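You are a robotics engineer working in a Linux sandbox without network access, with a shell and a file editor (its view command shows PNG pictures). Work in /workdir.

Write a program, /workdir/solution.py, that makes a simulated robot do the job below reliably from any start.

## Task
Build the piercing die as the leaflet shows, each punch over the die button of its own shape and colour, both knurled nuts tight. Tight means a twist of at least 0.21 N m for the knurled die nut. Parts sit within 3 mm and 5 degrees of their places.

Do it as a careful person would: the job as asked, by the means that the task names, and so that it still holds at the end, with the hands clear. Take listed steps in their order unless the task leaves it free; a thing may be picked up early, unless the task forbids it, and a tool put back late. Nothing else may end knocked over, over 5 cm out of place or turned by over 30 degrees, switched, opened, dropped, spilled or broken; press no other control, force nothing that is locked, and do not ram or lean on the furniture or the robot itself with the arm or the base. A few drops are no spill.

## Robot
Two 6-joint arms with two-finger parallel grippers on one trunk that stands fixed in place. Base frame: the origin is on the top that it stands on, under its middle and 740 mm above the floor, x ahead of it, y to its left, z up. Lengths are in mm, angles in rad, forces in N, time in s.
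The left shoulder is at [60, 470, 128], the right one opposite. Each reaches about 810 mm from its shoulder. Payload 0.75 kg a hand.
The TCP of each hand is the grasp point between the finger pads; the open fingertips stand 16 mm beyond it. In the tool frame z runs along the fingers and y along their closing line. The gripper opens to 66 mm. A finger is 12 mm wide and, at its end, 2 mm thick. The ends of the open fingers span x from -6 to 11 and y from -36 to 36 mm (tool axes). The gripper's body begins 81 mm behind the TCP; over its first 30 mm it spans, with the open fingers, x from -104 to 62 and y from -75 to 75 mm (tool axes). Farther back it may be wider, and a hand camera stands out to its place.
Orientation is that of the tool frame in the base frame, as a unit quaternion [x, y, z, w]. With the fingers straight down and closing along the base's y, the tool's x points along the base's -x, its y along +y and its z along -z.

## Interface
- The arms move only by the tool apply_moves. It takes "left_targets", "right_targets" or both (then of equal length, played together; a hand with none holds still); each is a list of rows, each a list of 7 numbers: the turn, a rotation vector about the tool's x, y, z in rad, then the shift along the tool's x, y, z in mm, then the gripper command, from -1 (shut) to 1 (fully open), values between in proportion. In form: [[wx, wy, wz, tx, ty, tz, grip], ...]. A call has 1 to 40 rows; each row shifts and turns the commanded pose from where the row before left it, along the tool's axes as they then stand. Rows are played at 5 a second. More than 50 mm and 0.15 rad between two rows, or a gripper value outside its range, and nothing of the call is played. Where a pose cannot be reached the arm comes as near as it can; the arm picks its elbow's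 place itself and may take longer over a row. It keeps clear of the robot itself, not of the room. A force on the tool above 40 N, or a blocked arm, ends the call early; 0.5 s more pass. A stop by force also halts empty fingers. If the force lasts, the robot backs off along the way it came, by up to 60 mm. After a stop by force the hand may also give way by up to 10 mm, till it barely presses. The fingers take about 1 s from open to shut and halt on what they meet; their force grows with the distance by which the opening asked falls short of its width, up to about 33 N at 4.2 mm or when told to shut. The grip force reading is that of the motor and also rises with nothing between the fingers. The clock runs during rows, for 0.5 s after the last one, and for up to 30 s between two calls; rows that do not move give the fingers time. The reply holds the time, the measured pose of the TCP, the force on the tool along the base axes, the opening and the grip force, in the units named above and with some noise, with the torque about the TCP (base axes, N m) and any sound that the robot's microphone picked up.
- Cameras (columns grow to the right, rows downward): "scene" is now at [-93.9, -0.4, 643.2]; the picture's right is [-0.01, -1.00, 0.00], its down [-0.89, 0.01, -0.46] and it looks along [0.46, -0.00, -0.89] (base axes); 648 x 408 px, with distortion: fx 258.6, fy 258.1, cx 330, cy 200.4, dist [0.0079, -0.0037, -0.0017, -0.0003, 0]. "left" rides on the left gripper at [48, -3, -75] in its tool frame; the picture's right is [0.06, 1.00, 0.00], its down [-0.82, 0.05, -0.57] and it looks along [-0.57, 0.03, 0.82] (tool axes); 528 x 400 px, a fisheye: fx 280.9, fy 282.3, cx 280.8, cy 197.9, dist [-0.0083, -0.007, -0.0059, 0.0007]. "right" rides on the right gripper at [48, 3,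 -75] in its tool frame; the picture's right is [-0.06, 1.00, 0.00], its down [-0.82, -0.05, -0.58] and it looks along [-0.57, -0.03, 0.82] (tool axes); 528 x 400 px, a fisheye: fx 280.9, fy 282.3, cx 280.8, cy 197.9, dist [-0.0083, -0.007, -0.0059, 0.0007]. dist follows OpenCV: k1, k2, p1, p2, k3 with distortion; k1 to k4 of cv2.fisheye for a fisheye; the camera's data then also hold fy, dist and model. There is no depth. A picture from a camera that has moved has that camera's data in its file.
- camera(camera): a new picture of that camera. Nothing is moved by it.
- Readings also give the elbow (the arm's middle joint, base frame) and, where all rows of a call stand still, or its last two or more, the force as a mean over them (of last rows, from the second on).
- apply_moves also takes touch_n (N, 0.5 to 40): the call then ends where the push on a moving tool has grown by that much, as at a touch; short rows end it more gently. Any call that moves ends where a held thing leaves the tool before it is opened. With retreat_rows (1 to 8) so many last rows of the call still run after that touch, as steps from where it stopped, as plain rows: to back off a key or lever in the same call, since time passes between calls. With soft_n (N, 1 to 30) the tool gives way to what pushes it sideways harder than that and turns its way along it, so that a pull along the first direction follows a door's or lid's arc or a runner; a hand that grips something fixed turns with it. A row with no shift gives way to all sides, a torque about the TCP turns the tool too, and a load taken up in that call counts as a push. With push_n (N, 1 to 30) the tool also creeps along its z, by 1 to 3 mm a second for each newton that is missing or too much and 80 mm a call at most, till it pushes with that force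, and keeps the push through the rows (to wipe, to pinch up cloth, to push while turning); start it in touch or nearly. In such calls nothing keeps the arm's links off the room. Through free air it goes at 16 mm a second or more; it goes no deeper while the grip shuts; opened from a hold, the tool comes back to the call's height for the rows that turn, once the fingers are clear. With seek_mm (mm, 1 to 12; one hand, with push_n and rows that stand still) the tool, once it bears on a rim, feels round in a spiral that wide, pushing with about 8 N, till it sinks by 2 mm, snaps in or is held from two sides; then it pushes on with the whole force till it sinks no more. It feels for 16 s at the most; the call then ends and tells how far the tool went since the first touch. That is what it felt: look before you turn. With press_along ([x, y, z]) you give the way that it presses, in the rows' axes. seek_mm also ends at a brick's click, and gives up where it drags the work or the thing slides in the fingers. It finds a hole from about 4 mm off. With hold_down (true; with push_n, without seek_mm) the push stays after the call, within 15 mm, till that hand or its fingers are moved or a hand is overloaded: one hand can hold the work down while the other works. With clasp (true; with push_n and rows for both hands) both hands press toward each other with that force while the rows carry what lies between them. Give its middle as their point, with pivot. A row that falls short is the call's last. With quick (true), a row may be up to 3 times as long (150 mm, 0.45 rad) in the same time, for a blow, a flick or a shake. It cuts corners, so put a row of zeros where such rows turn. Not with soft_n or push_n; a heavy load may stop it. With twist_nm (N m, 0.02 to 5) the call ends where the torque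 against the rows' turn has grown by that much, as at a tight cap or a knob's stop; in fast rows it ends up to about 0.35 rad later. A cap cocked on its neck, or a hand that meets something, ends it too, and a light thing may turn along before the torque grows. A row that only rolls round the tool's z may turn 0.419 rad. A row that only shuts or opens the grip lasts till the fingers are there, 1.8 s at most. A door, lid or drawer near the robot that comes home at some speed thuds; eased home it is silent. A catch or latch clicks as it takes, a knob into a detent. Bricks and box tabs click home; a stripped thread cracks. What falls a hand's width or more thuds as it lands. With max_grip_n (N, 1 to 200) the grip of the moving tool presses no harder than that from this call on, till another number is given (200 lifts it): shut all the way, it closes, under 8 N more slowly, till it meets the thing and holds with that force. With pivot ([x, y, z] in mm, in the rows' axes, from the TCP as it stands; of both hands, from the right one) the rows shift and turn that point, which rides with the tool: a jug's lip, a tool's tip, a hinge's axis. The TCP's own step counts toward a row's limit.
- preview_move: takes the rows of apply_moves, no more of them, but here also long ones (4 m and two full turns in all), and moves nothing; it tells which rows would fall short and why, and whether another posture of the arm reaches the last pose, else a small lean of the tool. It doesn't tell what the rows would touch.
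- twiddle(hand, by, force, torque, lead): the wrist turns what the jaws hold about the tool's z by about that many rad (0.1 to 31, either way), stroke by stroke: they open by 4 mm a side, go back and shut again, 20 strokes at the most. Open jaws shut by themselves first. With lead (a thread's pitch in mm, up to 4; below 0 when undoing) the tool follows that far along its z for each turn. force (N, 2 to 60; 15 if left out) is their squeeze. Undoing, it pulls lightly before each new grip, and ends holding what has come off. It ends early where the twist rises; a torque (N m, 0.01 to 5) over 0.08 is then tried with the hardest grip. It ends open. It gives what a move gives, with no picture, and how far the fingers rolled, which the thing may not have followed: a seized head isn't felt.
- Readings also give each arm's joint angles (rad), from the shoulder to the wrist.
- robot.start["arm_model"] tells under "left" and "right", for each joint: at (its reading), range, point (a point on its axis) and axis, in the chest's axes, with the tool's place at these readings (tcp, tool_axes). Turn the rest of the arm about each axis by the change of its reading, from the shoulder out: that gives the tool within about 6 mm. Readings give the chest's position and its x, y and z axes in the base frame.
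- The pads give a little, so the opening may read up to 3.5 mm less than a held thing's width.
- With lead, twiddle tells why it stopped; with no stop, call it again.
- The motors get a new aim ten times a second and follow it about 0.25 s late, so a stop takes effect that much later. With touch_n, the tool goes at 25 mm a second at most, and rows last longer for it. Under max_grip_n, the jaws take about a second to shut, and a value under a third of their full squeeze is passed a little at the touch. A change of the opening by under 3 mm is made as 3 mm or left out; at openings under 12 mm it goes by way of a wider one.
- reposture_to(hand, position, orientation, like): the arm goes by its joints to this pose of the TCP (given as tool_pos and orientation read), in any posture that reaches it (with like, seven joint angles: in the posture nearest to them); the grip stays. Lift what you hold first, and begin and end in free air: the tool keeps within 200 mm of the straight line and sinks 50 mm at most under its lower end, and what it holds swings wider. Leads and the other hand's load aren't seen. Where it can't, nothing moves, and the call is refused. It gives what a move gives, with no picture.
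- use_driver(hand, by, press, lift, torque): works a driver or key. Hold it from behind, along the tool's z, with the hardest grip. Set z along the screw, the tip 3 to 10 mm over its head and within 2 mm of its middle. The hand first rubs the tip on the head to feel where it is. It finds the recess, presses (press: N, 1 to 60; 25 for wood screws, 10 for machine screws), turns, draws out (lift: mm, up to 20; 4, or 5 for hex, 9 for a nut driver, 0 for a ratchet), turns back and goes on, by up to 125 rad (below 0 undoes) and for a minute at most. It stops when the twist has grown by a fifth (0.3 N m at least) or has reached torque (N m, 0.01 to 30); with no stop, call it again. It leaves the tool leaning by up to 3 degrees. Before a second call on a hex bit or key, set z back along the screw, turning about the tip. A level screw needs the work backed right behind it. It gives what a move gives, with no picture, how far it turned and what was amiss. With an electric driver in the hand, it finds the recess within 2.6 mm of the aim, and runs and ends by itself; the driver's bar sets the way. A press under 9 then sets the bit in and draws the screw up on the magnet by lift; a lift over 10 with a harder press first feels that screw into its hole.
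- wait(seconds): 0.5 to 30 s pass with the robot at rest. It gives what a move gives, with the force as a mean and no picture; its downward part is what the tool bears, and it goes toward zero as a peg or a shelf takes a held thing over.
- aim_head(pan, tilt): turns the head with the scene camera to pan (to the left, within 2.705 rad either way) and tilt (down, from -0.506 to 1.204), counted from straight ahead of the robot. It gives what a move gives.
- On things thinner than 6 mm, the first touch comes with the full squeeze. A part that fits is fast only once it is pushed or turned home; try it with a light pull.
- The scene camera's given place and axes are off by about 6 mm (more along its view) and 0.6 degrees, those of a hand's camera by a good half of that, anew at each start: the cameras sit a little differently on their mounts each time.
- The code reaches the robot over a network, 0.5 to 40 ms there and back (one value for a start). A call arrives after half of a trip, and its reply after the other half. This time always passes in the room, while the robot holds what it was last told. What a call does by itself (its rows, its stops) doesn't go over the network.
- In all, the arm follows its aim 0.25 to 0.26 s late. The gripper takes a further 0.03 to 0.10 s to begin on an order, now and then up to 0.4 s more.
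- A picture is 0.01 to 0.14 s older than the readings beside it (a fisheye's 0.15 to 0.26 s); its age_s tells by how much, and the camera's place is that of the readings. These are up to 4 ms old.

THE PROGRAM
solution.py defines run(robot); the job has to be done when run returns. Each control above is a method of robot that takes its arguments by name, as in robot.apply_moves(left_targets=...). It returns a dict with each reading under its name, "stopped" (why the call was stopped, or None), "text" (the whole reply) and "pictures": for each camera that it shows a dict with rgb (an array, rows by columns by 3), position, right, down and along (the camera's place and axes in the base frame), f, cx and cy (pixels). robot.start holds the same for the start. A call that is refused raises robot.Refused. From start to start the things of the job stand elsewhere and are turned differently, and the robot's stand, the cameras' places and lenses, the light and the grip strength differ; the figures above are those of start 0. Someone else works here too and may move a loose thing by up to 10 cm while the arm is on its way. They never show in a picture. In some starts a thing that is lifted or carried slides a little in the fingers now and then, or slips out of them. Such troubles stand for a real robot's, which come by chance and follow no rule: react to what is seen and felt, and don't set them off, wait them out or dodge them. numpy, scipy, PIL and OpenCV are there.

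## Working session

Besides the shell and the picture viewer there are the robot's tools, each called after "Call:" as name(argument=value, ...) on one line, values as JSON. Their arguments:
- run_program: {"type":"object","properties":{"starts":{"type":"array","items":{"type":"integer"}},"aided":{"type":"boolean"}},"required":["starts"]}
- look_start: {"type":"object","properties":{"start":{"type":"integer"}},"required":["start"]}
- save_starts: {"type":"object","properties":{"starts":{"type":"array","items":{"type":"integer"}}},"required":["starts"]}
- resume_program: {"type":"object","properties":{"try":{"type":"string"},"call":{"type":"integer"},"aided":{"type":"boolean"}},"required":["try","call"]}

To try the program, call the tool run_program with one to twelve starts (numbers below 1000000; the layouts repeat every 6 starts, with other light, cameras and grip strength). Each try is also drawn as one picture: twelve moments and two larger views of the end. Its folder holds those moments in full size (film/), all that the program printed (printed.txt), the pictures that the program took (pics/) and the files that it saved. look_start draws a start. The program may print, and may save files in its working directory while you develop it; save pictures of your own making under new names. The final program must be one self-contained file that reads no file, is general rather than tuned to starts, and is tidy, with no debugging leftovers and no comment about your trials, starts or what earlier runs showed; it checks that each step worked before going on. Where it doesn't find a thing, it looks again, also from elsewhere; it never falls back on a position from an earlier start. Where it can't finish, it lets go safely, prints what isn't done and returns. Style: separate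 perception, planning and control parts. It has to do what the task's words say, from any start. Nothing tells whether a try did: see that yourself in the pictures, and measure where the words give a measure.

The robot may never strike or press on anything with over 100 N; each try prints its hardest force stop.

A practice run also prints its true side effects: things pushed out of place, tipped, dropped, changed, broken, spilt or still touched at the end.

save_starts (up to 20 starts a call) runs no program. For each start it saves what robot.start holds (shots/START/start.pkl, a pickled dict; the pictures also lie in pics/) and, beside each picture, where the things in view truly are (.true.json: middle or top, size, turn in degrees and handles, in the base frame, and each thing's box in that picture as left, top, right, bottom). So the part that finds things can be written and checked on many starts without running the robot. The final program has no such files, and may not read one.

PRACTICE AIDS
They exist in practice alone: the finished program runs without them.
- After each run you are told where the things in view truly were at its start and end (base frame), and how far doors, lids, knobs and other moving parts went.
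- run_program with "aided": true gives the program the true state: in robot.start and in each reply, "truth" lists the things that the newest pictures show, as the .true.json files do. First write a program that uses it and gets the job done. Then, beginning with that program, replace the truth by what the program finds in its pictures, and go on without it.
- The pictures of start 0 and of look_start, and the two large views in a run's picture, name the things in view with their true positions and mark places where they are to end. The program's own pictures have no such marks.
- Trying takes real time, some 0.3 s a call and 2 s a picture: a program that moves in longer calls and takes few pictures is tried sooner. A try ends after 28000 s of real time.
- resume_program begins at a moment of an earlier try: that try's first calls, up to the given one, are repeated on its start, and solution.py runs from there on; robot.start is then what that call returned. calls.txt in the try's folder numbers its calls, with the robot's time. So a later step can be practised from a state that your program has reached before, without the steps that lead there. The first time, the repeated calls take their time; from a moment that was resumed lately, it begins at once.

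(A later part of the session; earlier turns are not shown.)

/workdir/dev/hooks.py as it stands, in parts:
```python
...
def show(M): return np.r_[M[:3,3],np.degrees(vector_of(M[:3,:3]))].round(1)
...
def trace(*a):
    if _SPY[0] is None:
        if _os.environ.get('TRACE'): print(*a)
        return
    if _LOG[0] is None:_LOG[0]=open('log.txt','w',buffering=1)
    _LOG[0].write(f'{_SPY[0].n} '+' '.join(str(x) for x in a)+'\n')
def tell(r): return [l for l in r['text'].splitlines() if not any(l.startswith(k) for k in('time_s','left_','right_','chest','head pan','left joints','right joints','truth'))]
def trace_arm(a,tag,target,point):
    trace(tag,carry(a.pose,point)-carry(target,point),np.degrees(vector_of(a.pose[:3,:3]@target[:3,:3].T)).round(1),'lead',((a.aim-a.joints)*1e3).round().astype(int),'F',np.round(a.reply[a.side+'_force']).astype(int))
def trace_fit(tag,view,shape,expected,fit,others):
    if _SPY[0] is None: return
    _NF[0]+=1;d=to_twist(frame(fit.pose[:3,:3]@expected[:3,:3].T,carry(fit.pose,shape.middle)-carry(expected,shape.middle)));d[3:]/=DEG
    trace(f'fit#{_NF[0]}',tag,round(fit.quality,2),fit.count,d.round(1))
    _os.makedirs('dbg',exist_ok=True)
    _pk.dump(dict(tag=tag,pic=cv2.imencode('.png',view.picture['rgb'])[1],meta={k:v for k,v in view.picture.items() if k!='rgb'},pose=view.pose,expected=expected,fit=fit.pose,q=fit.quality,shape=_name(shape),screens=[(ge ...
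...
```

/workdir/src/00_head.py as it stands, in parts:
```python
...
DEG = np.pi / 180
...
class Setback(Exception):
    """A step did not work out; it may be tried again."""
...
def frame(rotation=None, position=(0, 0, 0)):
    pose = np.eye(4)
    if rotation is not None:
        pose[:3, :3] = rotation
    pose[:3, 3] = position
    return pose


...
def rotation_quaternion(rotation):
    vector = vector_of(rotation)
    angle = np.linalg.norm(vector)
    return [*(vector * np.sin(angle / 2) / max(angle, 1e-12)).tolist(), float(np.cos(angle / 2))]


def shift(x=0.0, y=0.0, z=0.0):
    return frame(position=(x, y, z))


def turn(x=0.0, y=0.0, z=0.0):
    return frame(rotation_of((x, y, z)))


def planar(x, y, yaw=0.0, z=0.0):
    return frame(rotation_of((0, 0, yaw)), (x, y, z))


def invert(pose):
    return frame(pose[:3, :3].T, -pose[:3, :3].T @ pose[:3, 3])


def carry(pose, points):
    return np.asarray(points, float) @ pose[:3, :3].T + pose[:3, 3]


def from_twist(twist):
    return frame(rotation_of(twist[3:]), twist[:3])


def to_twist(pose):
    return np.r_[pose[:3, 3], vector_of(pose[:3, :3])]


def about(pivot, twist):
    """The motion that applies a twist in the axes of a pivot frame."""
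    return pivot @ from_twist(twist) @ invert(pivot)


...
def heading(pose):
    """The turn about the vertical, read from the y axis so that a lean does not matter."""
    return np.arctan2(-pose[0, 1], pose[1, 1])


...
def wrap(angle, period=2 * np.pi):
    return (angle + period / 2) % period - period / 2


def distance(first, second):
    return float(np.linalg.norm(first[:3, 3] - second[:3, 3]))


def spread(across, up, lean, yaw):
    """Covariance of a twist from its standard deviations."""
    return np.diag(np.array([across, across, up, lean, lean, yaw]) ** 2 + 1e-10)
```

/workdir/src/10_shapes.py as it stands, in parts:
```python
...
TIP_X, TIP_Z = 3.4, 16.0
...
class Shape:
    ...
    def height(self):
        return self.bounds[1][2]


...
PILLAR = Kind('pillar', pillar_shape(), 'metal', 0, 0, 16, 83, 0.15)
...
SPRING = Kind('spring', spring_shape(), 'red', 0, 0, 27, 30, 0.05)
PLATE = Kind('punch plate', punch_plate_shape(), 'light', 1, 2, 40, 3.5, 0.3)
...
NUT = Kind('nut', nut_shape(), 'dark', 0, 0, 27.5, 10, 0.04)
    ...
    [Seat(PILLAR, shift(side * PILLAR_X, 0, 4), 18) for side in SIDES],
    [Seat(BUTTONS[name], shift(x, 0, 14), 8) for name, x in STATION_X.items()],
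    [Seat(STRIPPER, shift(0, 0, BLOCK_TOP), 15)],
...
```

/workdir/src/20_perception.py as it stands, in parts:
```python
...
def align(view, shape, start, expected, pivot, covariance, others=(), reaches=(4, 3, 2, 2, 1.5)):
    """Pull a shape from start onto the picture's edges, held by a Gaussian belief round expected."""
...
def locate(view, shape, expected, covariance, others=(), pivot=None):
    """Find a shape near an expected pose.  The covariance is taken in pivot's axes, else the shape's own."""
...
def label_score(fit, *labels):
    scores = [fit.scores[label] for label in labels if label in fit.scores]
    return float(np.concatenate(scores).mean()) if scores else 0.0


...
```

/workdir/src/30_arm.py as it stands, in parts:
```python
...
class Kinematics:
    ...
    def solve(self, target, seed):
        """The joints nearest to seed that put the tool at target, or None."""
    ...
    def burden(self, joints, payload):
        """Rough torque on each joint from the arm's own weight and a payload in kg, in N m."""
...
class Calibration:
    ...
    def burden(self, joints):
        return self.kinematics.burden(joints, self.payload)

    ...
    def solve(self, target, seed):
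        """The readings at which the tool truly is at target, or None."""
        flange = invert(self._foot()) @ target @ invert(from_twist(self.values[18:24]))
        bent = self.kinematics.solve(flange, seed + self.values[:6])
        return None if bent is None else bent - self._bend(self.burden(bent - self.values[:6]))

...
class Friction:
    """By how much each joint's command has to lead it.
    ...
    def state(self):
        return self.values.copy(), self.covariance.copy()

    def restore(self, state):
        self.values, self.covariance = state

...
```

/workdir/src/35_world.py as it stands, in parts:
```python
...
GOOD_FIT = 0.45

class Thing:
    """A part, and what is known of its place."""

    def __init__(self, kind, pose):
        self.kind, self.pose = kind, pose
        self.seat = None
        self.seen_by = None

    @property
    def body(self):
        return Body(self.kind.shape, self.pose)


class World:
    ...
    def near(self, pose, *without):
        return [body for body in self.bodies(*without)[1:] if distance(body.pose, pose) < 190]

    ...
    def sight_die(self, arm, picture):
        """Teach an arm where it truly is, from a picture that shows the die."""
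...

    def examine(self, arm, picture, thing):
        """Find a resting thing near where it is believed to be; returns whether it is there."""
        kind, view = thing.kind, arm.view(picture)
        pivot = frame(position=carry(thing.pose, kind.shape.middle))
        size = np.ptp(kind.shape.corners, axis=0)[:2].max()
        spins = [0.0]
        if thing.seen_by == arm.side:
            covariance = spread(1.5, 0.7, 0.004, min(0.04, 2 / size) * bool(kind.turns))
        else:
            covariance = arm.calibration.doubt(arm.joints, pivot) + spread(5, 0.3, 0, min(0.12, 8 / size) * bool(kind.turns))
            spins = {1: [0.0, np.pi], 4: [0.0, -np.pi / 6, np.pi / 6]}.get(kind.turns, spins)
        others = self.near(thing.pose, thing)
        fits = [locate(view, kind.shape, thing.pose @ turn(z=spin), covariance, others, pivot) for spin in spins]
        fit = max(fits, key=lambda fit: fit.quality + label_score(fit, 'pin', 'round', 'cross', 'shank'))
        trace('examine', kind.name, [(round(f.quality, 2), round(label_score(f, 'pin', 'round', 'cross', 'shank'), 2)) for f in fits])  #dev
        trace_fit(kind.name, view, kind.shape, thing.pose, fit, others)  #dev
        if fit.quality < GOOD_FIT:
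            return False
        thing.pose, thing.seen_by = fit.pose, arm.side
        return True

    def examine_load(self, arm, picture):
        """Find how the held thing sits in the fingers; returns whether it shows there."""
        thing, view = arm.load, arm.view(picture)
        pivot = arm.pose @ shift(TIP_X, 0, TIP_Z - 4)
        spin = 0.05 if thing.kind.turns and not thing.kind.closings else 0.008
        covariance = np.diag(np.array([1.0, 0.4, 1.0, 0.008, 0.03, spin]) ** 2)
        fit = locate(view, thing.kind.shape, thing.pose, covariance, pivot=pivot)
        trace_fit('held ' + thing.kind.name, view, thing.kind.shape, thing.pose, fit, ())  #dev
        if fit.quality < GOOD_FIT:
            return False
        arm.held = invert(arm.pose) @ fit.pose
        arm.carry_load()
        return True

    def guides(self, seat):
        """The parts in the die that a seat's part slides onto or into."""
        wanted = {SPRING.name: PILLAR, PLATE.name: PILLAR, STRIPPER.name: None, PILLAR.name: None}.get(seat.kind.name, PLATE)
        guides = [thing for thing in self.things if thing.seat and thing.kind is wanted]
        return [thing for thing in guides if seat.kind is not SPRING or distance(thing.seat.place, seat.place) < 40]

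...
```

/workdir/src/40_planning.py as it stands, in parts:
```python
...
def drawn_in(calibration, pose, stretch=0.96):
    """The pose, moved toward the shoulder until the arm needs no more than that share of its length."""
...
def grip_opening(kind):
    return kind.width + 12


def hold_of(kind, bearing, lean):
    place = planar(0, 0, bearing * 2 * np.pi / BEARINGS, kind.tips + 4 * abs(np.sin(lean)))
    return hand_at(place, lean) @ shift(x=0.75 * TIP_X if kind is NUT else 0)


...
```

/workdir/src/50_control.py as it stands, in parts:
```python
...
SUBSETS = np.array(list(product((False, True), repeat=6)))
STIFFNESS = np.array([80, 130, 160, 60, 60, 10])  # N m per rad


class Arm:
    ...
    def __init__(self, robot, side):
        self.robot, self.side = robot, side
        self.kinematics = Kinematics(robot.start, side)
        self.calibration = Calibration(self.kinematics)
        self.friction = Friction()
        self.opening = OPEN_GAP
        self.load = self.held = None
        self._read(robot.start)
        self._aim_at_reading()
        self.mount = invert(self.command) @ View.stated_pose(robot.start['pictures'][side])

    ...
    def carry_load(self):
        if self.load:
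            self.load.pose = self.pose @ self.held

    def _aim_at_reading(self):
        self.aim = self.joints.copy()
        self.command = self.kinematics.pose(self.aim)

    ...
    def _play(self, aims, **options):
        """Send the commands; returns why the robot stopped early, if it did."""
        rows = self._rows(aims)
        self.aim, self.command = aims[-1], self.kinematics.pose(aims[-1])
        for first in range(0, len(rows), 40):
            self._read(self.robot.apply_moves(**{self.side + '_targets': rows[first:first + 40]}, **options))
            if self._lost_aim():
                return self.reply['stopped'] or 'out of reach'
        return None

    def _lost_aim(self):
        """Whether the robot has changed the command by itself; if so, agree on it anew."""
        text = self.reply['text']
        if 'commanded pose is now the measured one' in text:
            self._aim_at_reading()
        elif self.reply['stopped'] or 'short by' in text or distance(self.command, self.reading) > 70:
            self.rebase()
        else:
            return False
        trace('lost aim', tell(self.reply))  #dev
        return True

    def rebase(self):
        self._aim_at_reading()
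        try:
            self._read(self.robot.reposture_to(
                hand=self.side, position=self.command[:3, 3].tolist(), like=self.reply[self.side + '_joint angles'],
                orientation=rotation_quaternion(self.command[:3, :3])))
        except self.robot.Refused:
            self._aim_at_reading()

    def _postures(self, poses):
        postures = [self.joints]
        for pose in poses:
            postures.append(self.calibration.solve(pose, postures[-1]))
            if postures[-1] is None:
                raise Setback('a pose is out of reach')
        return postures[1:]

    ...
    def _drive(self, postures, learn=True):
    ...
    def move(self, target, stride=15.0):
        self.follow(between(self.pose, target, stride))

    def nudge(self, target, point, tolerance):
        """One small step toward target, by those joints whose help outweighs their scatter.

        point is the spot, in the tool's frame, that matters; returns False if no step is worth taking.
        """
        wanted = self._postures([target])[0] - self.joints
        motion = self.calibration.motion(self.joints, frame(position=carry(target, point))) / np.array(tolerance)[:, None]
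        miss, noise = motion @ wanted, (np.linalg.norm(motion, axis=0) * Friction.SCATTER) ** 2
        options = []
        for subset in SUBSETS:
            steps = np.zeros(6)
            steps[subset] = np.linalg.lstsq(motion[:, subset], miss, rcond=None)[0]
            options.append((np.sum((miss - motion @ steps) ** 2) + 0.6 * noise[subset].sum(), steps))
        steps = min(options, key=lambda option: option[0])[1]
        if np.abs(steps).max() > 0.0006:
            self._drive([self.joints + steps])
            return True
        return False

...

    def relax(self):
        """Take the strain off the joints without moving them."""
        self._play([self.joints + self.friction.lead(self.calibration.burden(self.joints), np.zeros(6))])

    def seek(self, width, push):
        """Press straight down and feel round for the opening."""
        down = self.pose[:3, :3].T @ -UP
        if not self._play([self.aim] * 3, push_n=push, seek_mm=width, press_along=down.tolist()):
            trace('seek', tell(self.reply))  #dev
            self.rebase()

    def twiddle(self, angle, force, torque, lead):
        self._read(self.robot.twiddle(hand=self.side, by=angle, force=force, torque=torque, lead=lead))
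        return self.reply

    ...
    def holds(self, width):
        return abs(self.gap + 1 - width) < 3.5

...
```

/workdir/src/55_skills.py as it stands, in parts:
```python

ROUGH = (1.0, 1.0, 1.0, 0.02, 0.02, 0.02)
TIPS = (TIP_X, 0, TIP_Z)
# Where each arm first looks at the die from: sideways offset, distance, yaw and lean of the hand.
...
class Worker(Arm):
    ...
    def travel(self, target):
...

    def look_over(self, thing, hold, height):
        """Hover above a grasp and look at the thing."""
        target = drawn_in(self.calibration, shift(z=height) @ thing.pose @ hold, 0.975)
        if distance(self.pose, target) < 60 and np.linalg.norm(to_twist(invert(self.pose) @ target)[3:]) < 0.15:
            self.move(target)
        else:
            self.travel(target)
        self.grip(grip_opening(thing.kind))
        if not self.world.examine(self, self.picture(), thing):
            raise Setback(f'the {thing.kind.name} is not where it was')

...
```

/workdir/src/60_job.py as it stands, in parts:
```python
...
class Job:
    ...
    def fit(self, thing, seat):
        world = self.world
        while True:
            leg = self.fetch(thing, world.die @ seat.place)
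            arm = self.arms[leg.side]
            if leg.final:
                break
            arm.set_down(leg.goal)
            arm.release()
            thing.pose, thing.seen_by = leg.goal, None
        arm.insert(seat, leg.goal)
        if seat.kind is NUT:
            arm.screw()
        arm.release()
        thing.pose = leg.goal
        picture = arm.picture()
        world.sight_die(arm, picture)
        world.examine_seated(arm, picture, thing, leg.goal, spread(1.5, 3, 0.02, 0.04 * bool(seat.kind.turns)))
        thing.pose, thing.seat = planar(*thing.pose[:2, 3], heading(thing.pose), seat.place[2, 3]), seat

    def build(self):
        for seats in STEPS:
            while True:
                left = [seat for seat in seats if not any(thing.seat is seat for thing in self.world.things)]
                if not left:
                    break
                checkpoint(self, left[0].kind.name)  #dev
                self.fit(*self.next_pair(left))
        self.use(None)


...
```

```bash
cd /workdir && python3 - <<'E'
p='src/10_shapes.py';s=open(p).read()
s=s.replace("shift(x, 0, 14), 8)","shift(x, 0, 12), 10)")
open(p,'w').write(s)
p='src/40_planning.py';s=open(p).read()
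s=s.replace("shift(x=0.75 * TIP_X if kind is NUT else 0)","shift(x=TIP_X if kind is NUT else 0)")
open(p,'w').write(s)

p='src/50_control.py';s=open(p).read()
s=s.replace("""STIFFNESS = np.array([80, 130, 160, 60, 60, 10])  # N m per rad
""","""SHOULDER, ELBOW, LIGHT_JOINTS = 1, 2, [0, 4, 5]
STIFFNESS = np.array([150, 250, 300, 100, 100, 15])  # N m per rad
""")
old=s[s.index("    def nudge("):s.index("    def relax(")]
new='''    def height(self, point):
        return carry(self.pose, point)[2]

    def _motion(self, point):
        return self.calibration.motion(self.joints, frame(position=carry(self.pose, point)))

    def _best_steps(self, target, point, tolerance, subsets, scatter):
        """A step toward target by those joints whose help outweighs their scatter."""
        wanted = self._postures([target])[0] - self.joints
        motion = self._motion(point) / np.array(tolerance)[:, None]
        miss, noise = motion @ wanted, (np.linalg.norm(motion, axis=0) * scatter) ** 2
        options = []
        for subset in subsets:
            steps = np.zeros(6)
            steps[subset] = np.linalg.lstsq(motion[:, subset], miss, rcond=None)[0]
            options.append((np.sum((miss - motion @ steps) ** 2) + 0.6 * noise[subset].sum(), steps))
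        return min(options, key=lambda option: option[0])[1]

    def _step(self, steps):
        worthwhile = np.abs(steps).max() > 0.0006
        if worthwhile:
            self._drive([self.joints + steps])
        return worthwhile

    def settle(self, target, point, tolerance, tries=1):
        """Close in on target; point is the spot, in the tool's frame, that the tolerance is for."""
        for _ in range(tries):
            if not self._step(self._best_steps(target, point, tolerance, SUBSETS, Friction.SCATTER)):
                return

    def line_up(self, target, point, tolerance, tries=10):
        """Trim the light joints until the shoulder alone would lower the tool onto target."""
        subsets, others = SUBSETS[SUBSETS[:, SHOULDER] & ~SUBSETS[:, ELBOW]], np.arange(6) != SHOULDER
        for _ in range(tries):
            if not self._step(self._best_steps(target, point, tolerance, subsets, Friction.SCATTER * others) * others):
                return

    def dip(self, point, depth):
        """Lower a point in the tool's frame by the shoulder alone, which leaves it where it is sideways."""
        steps = np.zeros(6)
        steps[SHOULDER] = -depth / self._motion(point)[2, SHOULDER]
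        friction = self.friction.state()
        self._step(steps)
        self.friction.restore(friction)

    def glide(self, target, point, tolerance, stride, push):
        """Go straight up or down to target in short steps; returns False if a push of so many newtons is not enough."""
        def ahead():
            return carry(target, point)[2] - self.height(point)
        sense, stalls, friction = np.sign(ahead()), 0, self.friction.state()
        for _ in range(int(abs(ahead())) + 12):
            left, force = ahead(), min(push, 4.0 * (stalls - 1))
            if sense * left < 0.8:
                return True
            step = sense * np.clip(abs(left), 2, stride)
            if force > 0:
                self.friction.restore(friction)
                self.press(target, point, -sense * force)
            else:
                self.settle(shift(z=step - left) @ target, point, tolerance)
            trace_arm(self, f'glide {force}', target, point)  #dev
            if sense * (left - ahead()) > max(0.9, 0.25 * abs(step)):
                stalls, friction = 0, self.friction.state()
            elif force >= push:
                break
            else:
                stalls += 1
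        self.friction.restore(friction)
        return False

    def _pressing(self, target, point, force):
        """The command that bears straight down on a point in the tool's frame, keeping it over target."""
        level = shift(z=self.height(point) - carry(target, point)[2]) @ target
        levers = self.kinematics.levers(self.joints, point)
        directions = np.sign(levers * force) * (np.abs(levers) > 0.1)
        lead = self.friction.lead(self.calibration.burden(self.joints), directions)
        return self._postures([level])[0] + lead + levers * force / STIFFNESS

    def press(self, target, point, force):
        aim = self._pressing(target, point, force)
        self._play([(self.aim + aim) / 2, aim, aim, aim])

    def rub(self, target, point, force, radius, wiggle):
        """Bear down and go once round a circle, turning to and fro by wiggle."""
        middle, motion = self._pressing(target, point, force), self._motion(point)[np.ix_([0, 1, 5], LIGHT_JOINTS)]
        angles = np.linspace(0, 2.5 * np.pi, 16)
        swings = np.zeros((len(angles) + 2, 6))
        swings[1:-1, LIGHT_JOINTS] = np.linalg.solve(
            motion, [radius * np.cos(angles), radius * np.sin(angles), wiggle * np.sin(2.4 * angles)]).T
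        bands = self.friction.values[:, 2] * np.sign(np.diff(swings, axis=0))
        self._play([*(middle + swings[1:] + bands), middle])

'''
s=s.replace(old,new)
old=s[s.index("    def seek("):s.index("    def twiddle(")]
s=s.replace(old,"")
s=s.replace("""        return self.reply

    def grip""","""        reply = self.reply
        self.rebase()
        return reply

    def grip""")
s=s.replace("""        if 'commanded pose is now the measured one' in text:
            self._aim_at_reading()
        elif self.reply['stopped'] or 'short by' in text or distance(self.command, self.reading) > 70:
            self.rebase()
        else:
            return False
        trace('lost aim', tell(self.reply))  #dev
        return True
""","""        lost = self.reply['stopped'] or 'short by' in text or distance(self.command, self.reading) > 90
        if lost:
            trace('lost aim', tell(self.reply))  #dev
            self.rebase()
        return lost
""")
s=s.replace("""            if self._lost_aim():
                return self.reply['stopped'] or 'out of reach'
""","""            stop = self.reply['stopped']
            if self._lost_aim():
                return stop or 'out of reach'
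""")
s=s.replace("""                orientation=rotation_quaternion(self.command[:3, :3])))
""","""                orientation=rotation_quaternion(self.command[:3, :3])))
            trace('rebase', tell(self.reply), show(invert(self.command) @ self.reading))  #dev
""")
s=s.replace("self.load = self.held = None","self.load = self.held = self.grasp = None")
open(p,'w').write(s)

p='src/35_world.py';s=open(p).read()
old=s[s.index("    def examine(self"):]
new='''    def examine(self, arm, picture, thing):
        """Find a resting thing near where it is believed to be; returns its pose as the arm reckons it, or None."""
        kind, view = thing.kind, arm.view(picture)
        pivot = frame(position=carry(thing.pose, kind.shape.middle))
        size = np.ptp(kind.shape.corners, axis=0)[:2].max()
        spins = [0.0]
        if thing.seen_by == arm.side:
            doubt = spread(1.5, 0, 0, min(0.04, 2 / size) * bool(kind.turns))
        else:
            doubt = spread(5, 0, 0, min(0.12, 8 / size) * bool(kind.turns))
            spins = {1: [0.0, np.pi], 4: [0.0, -np.pi / 6, np.pi / 6]}.get(kind.turns, spins)
        covariance, others = doubt + arm.calibration.doubt(arm.joints, pivot), self.near(thing.pose, thing)
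        fits = [locate(view, kind.shape, thing.pose @ turn(z=spin), covariance, others, pivot) for spin in spins]
        fit = max(fits, key=lambda fit: fit.quality + label_score(fit, 'pin', 'round', 'cross', 'shank'))
        if len(fits) > 1: trace('examine', kind.name, [(round(f.quality, 2), round(label_score(f, 'pin', 'round', 'cross', 'shank'), 2)) for f in fits])  #dev
        trace_fit(kind.name, view, kind.shape, thing.pose, fit, others)  #dev
        if fit.quality < GOOD_FIT:
            return None
        thing.pose, thing.seen_by = levelled(fit.pose, thing.pose[2, 3], kind.shape.height), arm.side
        return fit.pose

    def examine_load(self, arm, picture):
        """Find how the held thing sits in the fingers; returns whether it shows there.

        One picture tells depth poorly, so depth and lean are kept from the grasp unless they are seen to change.
        """
        kind, view, tool = arm.load.kind, arm.view(picture), arm.pose
        pivot = tool @ shift(TIP_X, 0, TIP_Z - 4)
        spin = 0.05 if kind.turns and not kind.closings else 0.008
        held, looked = arm.grasp
        free = locate(view, kind.shape, tool @ (held if looked is None else looked),
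                      np.diag(np.array([1.5, 0.7, 2.0, 0.008, 0.04, spin]) ** 2), pivot=pivot)
        trace_fit('free ' + kind.name, view, kind.shape, tool @ held, free, ())  #dev
        if free.quality < GOOD_FIT:
            return False
        if looked is None:
            looked = invert(tool) @ free.pose
        slide = to_twist(invert(pivot) @ free.pose @ invert(tool @ looked) @ pivot)
        if np.abs(slide / (1.5, 9, 1.6, 1, 0.025, 1)).max() > 1:
            trace('SLID', slide[:3], slide[3:] / DEG)  #dev
            held, looked = invert(tool) @ about(pivot, slide) @ tool @ held, invert(tool) @ free.pose
        fit = align(view, kind.shape, free.pose, tool @ held, pivot, np.diag(np.array([1, 0.7, 0.1, 0.004, 0.008, spin]) ** 2))
        trace_fit('held ' + kind.name, view, kind.shape, tool @ held, fit, ())  #dev
        arm.grasp, arm.held = (held, looked), invert(tool) @ fit.pose
        arm.carry_load()
        return True

    def examine_seated(self, arm, picture, thing, place, covariance):
        """Find a thing in the die; returns its pose, or None."""
        view, others = arm.view(picture), self.near(self.die, thing)
        fit = locate(view, thing.kind.shape, place, covariance, others)
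        trace_fit('seated ' + thing.kind.name, view, thing.kind.shape, place, fit, others)  #dev
        return fit.pose if fit.quality > GOOD_FIT and fit.count > 20 else None

    def play(self, arm, picture, seat):
        """How far the parts that guide a seat's part lie from their places, as a motion of the seat."""
        leading = PILLAR if seat.kind in (SPRING, PLATE) else PLATE
        guides = [thing for thing in self.things if thing.seat and thing.kind is leading
                  and (seat.kind is not SPRING or distance(thing.seat.place, seat.place) < 40)]
        twists = []
        for guide in guides:
            doubt = spread(0.2, 0.05, 0.008, 0) if leading is PILLAR else spread(0.8, 0.1, 0.001, 0.005)
            place = self.die @ guide.seat.place
            pose = self.examine_seated(arm, picture, guide, place, doubt)
            if pose is not None:
                guide.pose = levelled(pose, place[2, 3], guide.kind.shape.height)
            twists.append([*(guide.pose - place)[:3, 3], 0, 0, wrap(heading(guide.pose) - heading(place)) * (leading is PLATE)])
        return about(frame(position=self.die[:3, 3]), np.mean(twists, 0)) if twists else np.eye(4)
'''
s=s.replace(old,new)
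s=s.replace('''class Thing:
''','''def levelled(pose, z, height):
    """The upright pose, at that z, that agrees with pose at that height above the thing's foot."""
    return planar(*carry(pose, (0, 0, height))[:2], heading(pose), z)


class Thing:
''')
open(p,'w').write(s)

p='src/55_skills.py';s=open(p).read()
old=s[s.index("    def look_over("):]
new='''    def look_at(self, thing):
        pose = self.world.examine(self, self.picture(), thing)
        if pose is None:
            raise Setback(f'the {thing.kind.name} is not where it was')
        return pose

    def look_over(self, thing, hold, height):
        """Hover above a grasp and look at the thing."""
        target = drawn_in(self.calibration, shift(z=height) @ thing.pose @ hold, 0.975)
        if distance(self.pose, target) < 60 and np.linalg.norm(to_twist(invert(self.pose) @ target)[3:]) < 0.15:
            self.move(target)
        else:
            self.travel(target)
        self.grip(grip_opening(thing.kind))
        return self.look_at(thing)

    def take(self, thing, hold, depth):
        """Close on a thing that has just been looked at, and draw it up by depth and a little more."""
        kind = thing.kind
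        grasp = self.look_over(thing, hold, 24) @ hold
        self.settle(shift(z=24) @ grasp, TIPS, (1.2, 1.2, 4, 0.03, 0.03, 0.03), 2)
        self.move(shift(z=3) @ grasp, 6)
        grasp = self.look_at(thing) @ hold
        self.settle(grasp, TIPS, (0.8, 0.8, 0.8, 0.02, 0.02, 0.015), 4)
        trace_arm(self, 'grasp', grasp, TIPS)  #dev
        strayed = to_twist(shift(*np.negative(TIPS)) @ invert(self.pose) @ grasp @ shift(*TIPS))
        self.relax()
        self.grip(0)
        trace('gap', self.gap)  #dev
        if not self.holds(kind.width):
            self.grip(grip_opening(kind))
            raise Setback(f'the fingers missed the {kind.name}')
        self.load, self.calibration.payload = thing, kind.mass
        self.held = about(shift(*TIPS), strayed * (1, 0, 1, 0, 1, not kind.closings)) @ invert(hold)
        self.grasp = self.held, None
        self.check_load(self.picture())
        start = self.pose
        if depth and not self.glide(shift(z=depth + 3) @ start, self.foot, (0.5, 0.5, 1.5, 0.012, 0.012, 0.012), 7, 24):
            raise Setback(f'the {kind.name} does not come out')
        self.move(shift(z=depth + 15) @ start)

    def check_load(self, picture):
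        if not self.holds(self.load.kind.width) or not self.world.examine_load(self, picture):
            raise Setback(f'the {self.load.kind.name} has slipped')

    @property
    def foot(self):
        return self.held[:3, 3]

    def bearing(self, pose):
        """The tool's pose that brings the load to pose."""
        return pose @ invert(self.held)

    def take_aim(self, seat, goal):
        """Look at the die and the load; returns the goal, moved along with the parts that guide it."""
        picture = self.picture()
        self.check_load(picture)
        self.world.sight_die(self, picture)
        return self.world.play(self, picture, seat) @ goal

    def approach(self, seat, goal):
        """Carry the load to just above its seat; returns the goal as seen from there."""
        above = shift(z=seat.entry + 20) @ goal
        if seat.kind.closings == 2:
            across = self.world.die[:3, 1] * np.sign(self.world.die[0, 1])
            self.travel(self.bearing(shift(*(45 * across)) @ above))
            aim = self.take_aim(seat, goal)
            self.move(self.bearing(shift(z=seat.entry + 20) @ aim))
        else:
            self.travel(self.bearing(above))
            aim = self.take_aim(seat, goal)
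        self.move(self.bearing(shift(z=seat.entry + 4) @ aim), 6)
        return self.take_aim(seat, goal)

    def enter(self, seat, aim):
        """Get the load started in its seat; returns the aim at which it went in."""
        long, rim = seat.kind.closings == 2, shift(z=seat.entry) @ aim

        def inside():
            trace_arm(self, 'enter', self.bearing(rim), self.foot)  #dev
            return self.height(self.foot) < rim[2, 3] - 2.2

        self.line_up(self.bearing(rim), self.foot, (0.35, 0.35, 0.5, 0.03, 0.03, 0.004 if long else 0.01))
        inside()  #dev
        for _ in range(2):
            self.dip(self.foot, self.height(self.foot) - rim[2, 3] + 3.5)
            if inside():
                return aim
        self.press(self.bearing(rim), self.foot, 6)
        if inside():
            return aim
        for radius in (1.5, 2.5, 3.5, 4.5):
            self.rub(self.bearing(rim), self.foot, 4, radius, radius * (0.003 if long else 0.025) * bool(seat.kind.turns))
            trace('rubbed', radius)  #dev
            if inside():
                found = to_twist(invert(aim) @ self.load.pose)
                return aim @ from_twist(np.clip(found, -2, 2) * (1, 1, 0, 0, 0, 1))
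        raise Setback(f'the {seat.kind.name} does not go in')

    def lower(self, seat, aim):
        long = seat.kind.closings == 2
        self.glide(self.bearing(shift(z=-2.5) @ aim), self.foot, (0.6, 0.6, 1, 0.012, 0.012, 0.005 if long else 0.012), 5,
                   12 if seat.kind.closings == 4 else 8)
        trace_arm(self, 'down', self.bearing(aim), self.foot)  #dev

    def press_home(self, goal):
        """Press a button down with both fingertips, one on each side of its hole."""
        axes = frame(self.pose[:3, :3])
        corner = np.add(TIPS, (np.clip(-60 * axes[2, 0], -4, 4), 0, 0))
        on_top = shift(*carry(goal, (0, 0, 20))) @ axes @ shift(*-corner)
        self.move(shift(z=13) @ on_top, 5)
        self.grip(17.5)
        self.line_up(shift(z=5) @ on_top, corner, (0.7, 0.7, 1, 0.05, 0.05, 0.05), 5)
        self.glide(shift(z=-1) @ on_top, corner, (0.8, 0.8, 1, 0.03, 0.03, 0.03), 4, 4)
        for force in (10, 15, 20, 24, 28):
            self.press(on_top, corner, force)
            trace_arm(self, f'home {force}', on_top, corner)  #dev
        self.relax()

    def set_down(self, goal):
        self.travel(self.bearing(shift(z=25) @ goal))
        self.check_load(self.picture())
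        self.move(self.bearing(shift(z=5) @ goal), 6)
        self.settle(self.bearing(shift(z=4) @ goal), self.foot, (2, 2, 2, 0.008, 0.008, 0.03), 3)
        self.glide(self.bearing(shift(z=-2.5) @ goal), self.foot, (2, 2, 1, 0.01, 0.01, 0.03), 2.5, 2)
        trace_arm(self, 'set down', self.bearing(goal), self.foot)  #dev

    def let_go(self):
        kind = self.load.kind
        self.relax()
        self.grip(grip_opening(kind))
        self.load, self.calibration.payload = None, 0.0

    def withdraw(self):
        start = self.pose
        self.move(shift(z=8) @ start, 4)
        self.move(shift(z=40) @ start)

    def screw(self, seat, aim):
        rim = shift(z=seat.entry) @ aim
        self.line_up(self.bearing(rim), self.foot, (0.35, 0.35, 0.5, 0.015, 0.015, 0.05))
        for _ in range(2):
            self.dip(self.foot, self.height(self.foot) - rim[2, 3] + 5)
            trace_arm(self, 'nut on', self.bearing(rim), self.foot)  #dev
        self.relax()
        for _ in range(8):
            reply = self.twiddle(12, 15, 0.35, 1.25)
            trace('twiddle', tell(reply), self.gap)  #dev
            trace_arm(self, 'after', self.bearing(rim), self.foot)  #dev
            self.picture(); trace([(t['centre'], t['foot_top_z'], t['yaw'], t['tilt']) for t in _SPY[0].truth or () if 'nut' in t['name']])  #dev
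            if reply['stopped']:
                break
        self.opening = self.gap
'''
s=s.replace(old,new).replace("ROUGH = (1.0, 1.0, 1.0, 0.02, 0.02, 0.02)\n","")
open(p,'w').write(s)

p='src/60_job.py';s=open(p).read()
old=s[s.index("            arm.set_down(leg.goal)"):s.index("    def build(")]
new='''            arm.set_down(leg.goal)
            arm.let_go()
            arm.withdraw()
            thing.pose, thing.seen_by = leg.goal, None
        aim = arm.approach(seat, leg.goal)
        if seat.kind is NUT:
            arm.screw(seat, aim)
        else:
            arm.lower(seat, arm.enter(seat, aim))
        arm.let_go()
        if seat.kind.closings == 4:
            arm.press_home(aim)
        arm.withdraw()
        thing.pose = aim
        picture = arm.picture()
        world.sight_die(arm, picture)
        world.examine_seated(arm, picture, thing, aim, spread(0.6, 3, 0.02, 0.04 * bool(seat.kind.turns)))
        thing.seat = seat

'''
s=s.replace(old,new)
open(p,'w').write(s)
E
cat > /tmp/x2.py <<'E'
def RESUMED(job):
    for a in job.arms.values(): a.grasp=None
    job.build()
E
python3 dev/build.py dev 014_start3 718 extra=/tmp/x2.py
```

```text
(no output)
```

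Call:
resume_program(try="014_start3", call=718, aided=true)

```text
start 3: the program ran to its end; ended at 1094 s after 48 calls; force stops 4, the hardest at 48 N; side effects: none; picture: runs/015_start3/film.png
truly, at the start (base frame, mm): die pillar middle [230.0, 355.0, 56.0], turned -90.0 degrees; die pillar middle [230.0, 317.0, 56.0], turned -90.0 degrees; round die button middle [58.0, 159.0, 10.0], turned -92.0 degrees; diamond die button middle [170.0, 209.0, 10.0], turned -110.0 degrees; cross die button middle [183.0, 268.0, 10.0], turned -85.0 degrees; bronze stripper middle [-21.0, 260.0, 5.0], turned -89.0 degrees; pillar spring middle [104.0, 166.0, 23.0], turned -75.0 degrees; pillar spring middle [71.0, 78.0, 23.0], turned -91.0 degrees; punch plate middle [147.0, -282.0, 23.0], turned -89.0 degrees; round piercing punch middle [230.0, 235.0, 30.0], turned -90.0 degrees; diamond piercing punch middle [230.0, 193.0, 30.0], turned -90.0 degrees; cross piercing punch middle [230.0, 277.0, 30.0], turned -90.0 degrees; top shoe middle [277.0, -211.0, 17.0], turned -76.0 degrees; knurled die nut middle [45.0, -101.0, 10.0], turned 76.0 degrees; knurled die nut middle [62.0, -266.0, 10.0], turned 110.0 degrees; screw carton middle [545.0, 460.0, 30.0], turned -85.0 degrees
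truly, at the end (base frame, mm): die pillar middle [160.0, -87.0, 55.0], turned -125.0 degrees; die pillar middle [160.0, 83.0, 55.0], turned -103.0 degrees; round die button middle [160.0, 34.0, 22.0], turned -180.0 degrees; diamond die button middle [160.0, 0.0, 22.0], turned -180.0 degrees; cross die button middle [160.0, -33.0, 26.0], turned 0.0 degrees; bronze stripper middle [245.0, 17.0, 5.0], turned -83.0 degrees; pillar spring middle [160.0, 84.0, 45.0], turned -59.0 degrees; pillar spring middle [38.0, 141.0, 14.0], turned -151.0 degrees; punch plate middle [159.0, -4.0, 81.0], turned -90.0 degrees; round piercing punch middle [230.0, 235.0, 30.0], turned -90.0 degrees; diamond piercing punch middle [231.0, 194.0, 30.0], turned -91.0 degrees; cross piercing punch middle [230.0, 277.0, 30.0], turned -82.0 degrees; top shoe middle [274.0, 24.0, 24.0], turned -76.0 degrees; knurled die nut middle [45.0, -101.0, 10.0], turned 76.0 degrees; knurled die nut middle [159.0, -65.0, 101.0], turned -154.0 degrees; screw carton middle [545.0, 460.0, 30.0], turned -85.0 degrees
self.fetch(thing, world.die @ seat.place)
  File "solution.py", line 1946, in fetch
    arm.look_over(thing, leg.hold, 70)
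    ~~~~~~~~~~~~~^^^^^^^^^^^^^^^^^^^^^
  File "solution.py", line 1751, in look_over
    self.travel(target)
    ~~~~~~~~~~~^^^^^^^^
  File "solution.py", line 1705, in travel
    raise Setback(f'the {self.side} arm finds no way')
<run_path>.Setback: the left arm finds no way

END 766 869s
```

```bash
cd /workdir && ls && wc -l src/*.py dev/*.py && grep -n 'twiddle\|rebase\|after\|REFUSED' runs/015_start3/log.txt | cut -c1-400 | head -60
```

```text
dev
pics
runs
shots
solution.py
src
start0
   128 src/00_head.py
   304 src/10_shapes.py
   222 src/20_perception.py
   167 src/25_survey.py
   216 src/30_arm.py
   150 src/35_world.py
   245 src/40_planning.py
   239 src/50_control.py
   214 src/55_skills.py
   101 src/60_job.py
     9 dev/build.py
    97 dev/bundle.py
    23 dev/cal1.py
    37 dev/cal2.py
   108 dev/fit0.py
     9 dev/fits.py
    32 dev/geo0.py
    62 dev/hooks.py
    34 dev/kin0.py
     7 dev/last.py
    31 dev/lib.py
    57 dev/meas1.py
    32 dev/meas2.py
    33 dev/meas3.py
    17 dev/mont.py
    14 dev/plotD.py
    39 dev/probe.py
    11 dev/regD.py
    16 dev/stiff.py
    19 dev/stiff2.py
    24 dev/t_cal.py
    18 dev/t_col.py
    29 dev/t_parts.py
    24 dev/t_plan.py
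    15 dev/t_pole.py
    19 dev/t_sur.py
     8 dev/v_sur.py
    43 dev/xp.py
  2853 total
21:752 rebase ['stops so far: 4, the hardest at 48 N'] [-0.  -0.1  0.5 -0.  -0.1  0. ]
22:752 twiddle ['stops so far: 4, the hardest at 48 N', 'fingers rolled: 2.827', 'strokes: 4'] 65.8
23:752 after [  0.73  -0.97 -24.34] [  3.3   0.2 171.9] lead [ 0 -2  0  0  0  0] F [0 0 4]
25:755 rebase ['stops so far: 4, the hardest at 48 N'] [-0.2 -0.2  1.   0.  -0.2 -0. ]
26:755 twiddle ['stops so far: 4, the hardest at 48 N', 'fingers rolled: 0.593', 'strokes: 3'] 66.0
27:755 after [  0.1   -0.38 -45.85] [  4.9   2.2 170.9] lead [ 0 -2  0  0  0  0] F [0 1 5]
29:758 rebase ['stops so far: 4, the hardest at 48 N'] [ 0.1  0.1  0.2 -0.  -0.1  0.4]
30:758 twiddle ['stops so far: 4, the hardest at 48 N', 'fingers rolled: 0.977', 'strokes: 3', 'stopped: the arm has no room for the strokes'] 21.4
31:758 after [ -2.09  -0.85 -46.59] [  -6.2   -1.7 -169. ] lead [ 0  0  0  1  0 -6] F [-1 -1  6]
```

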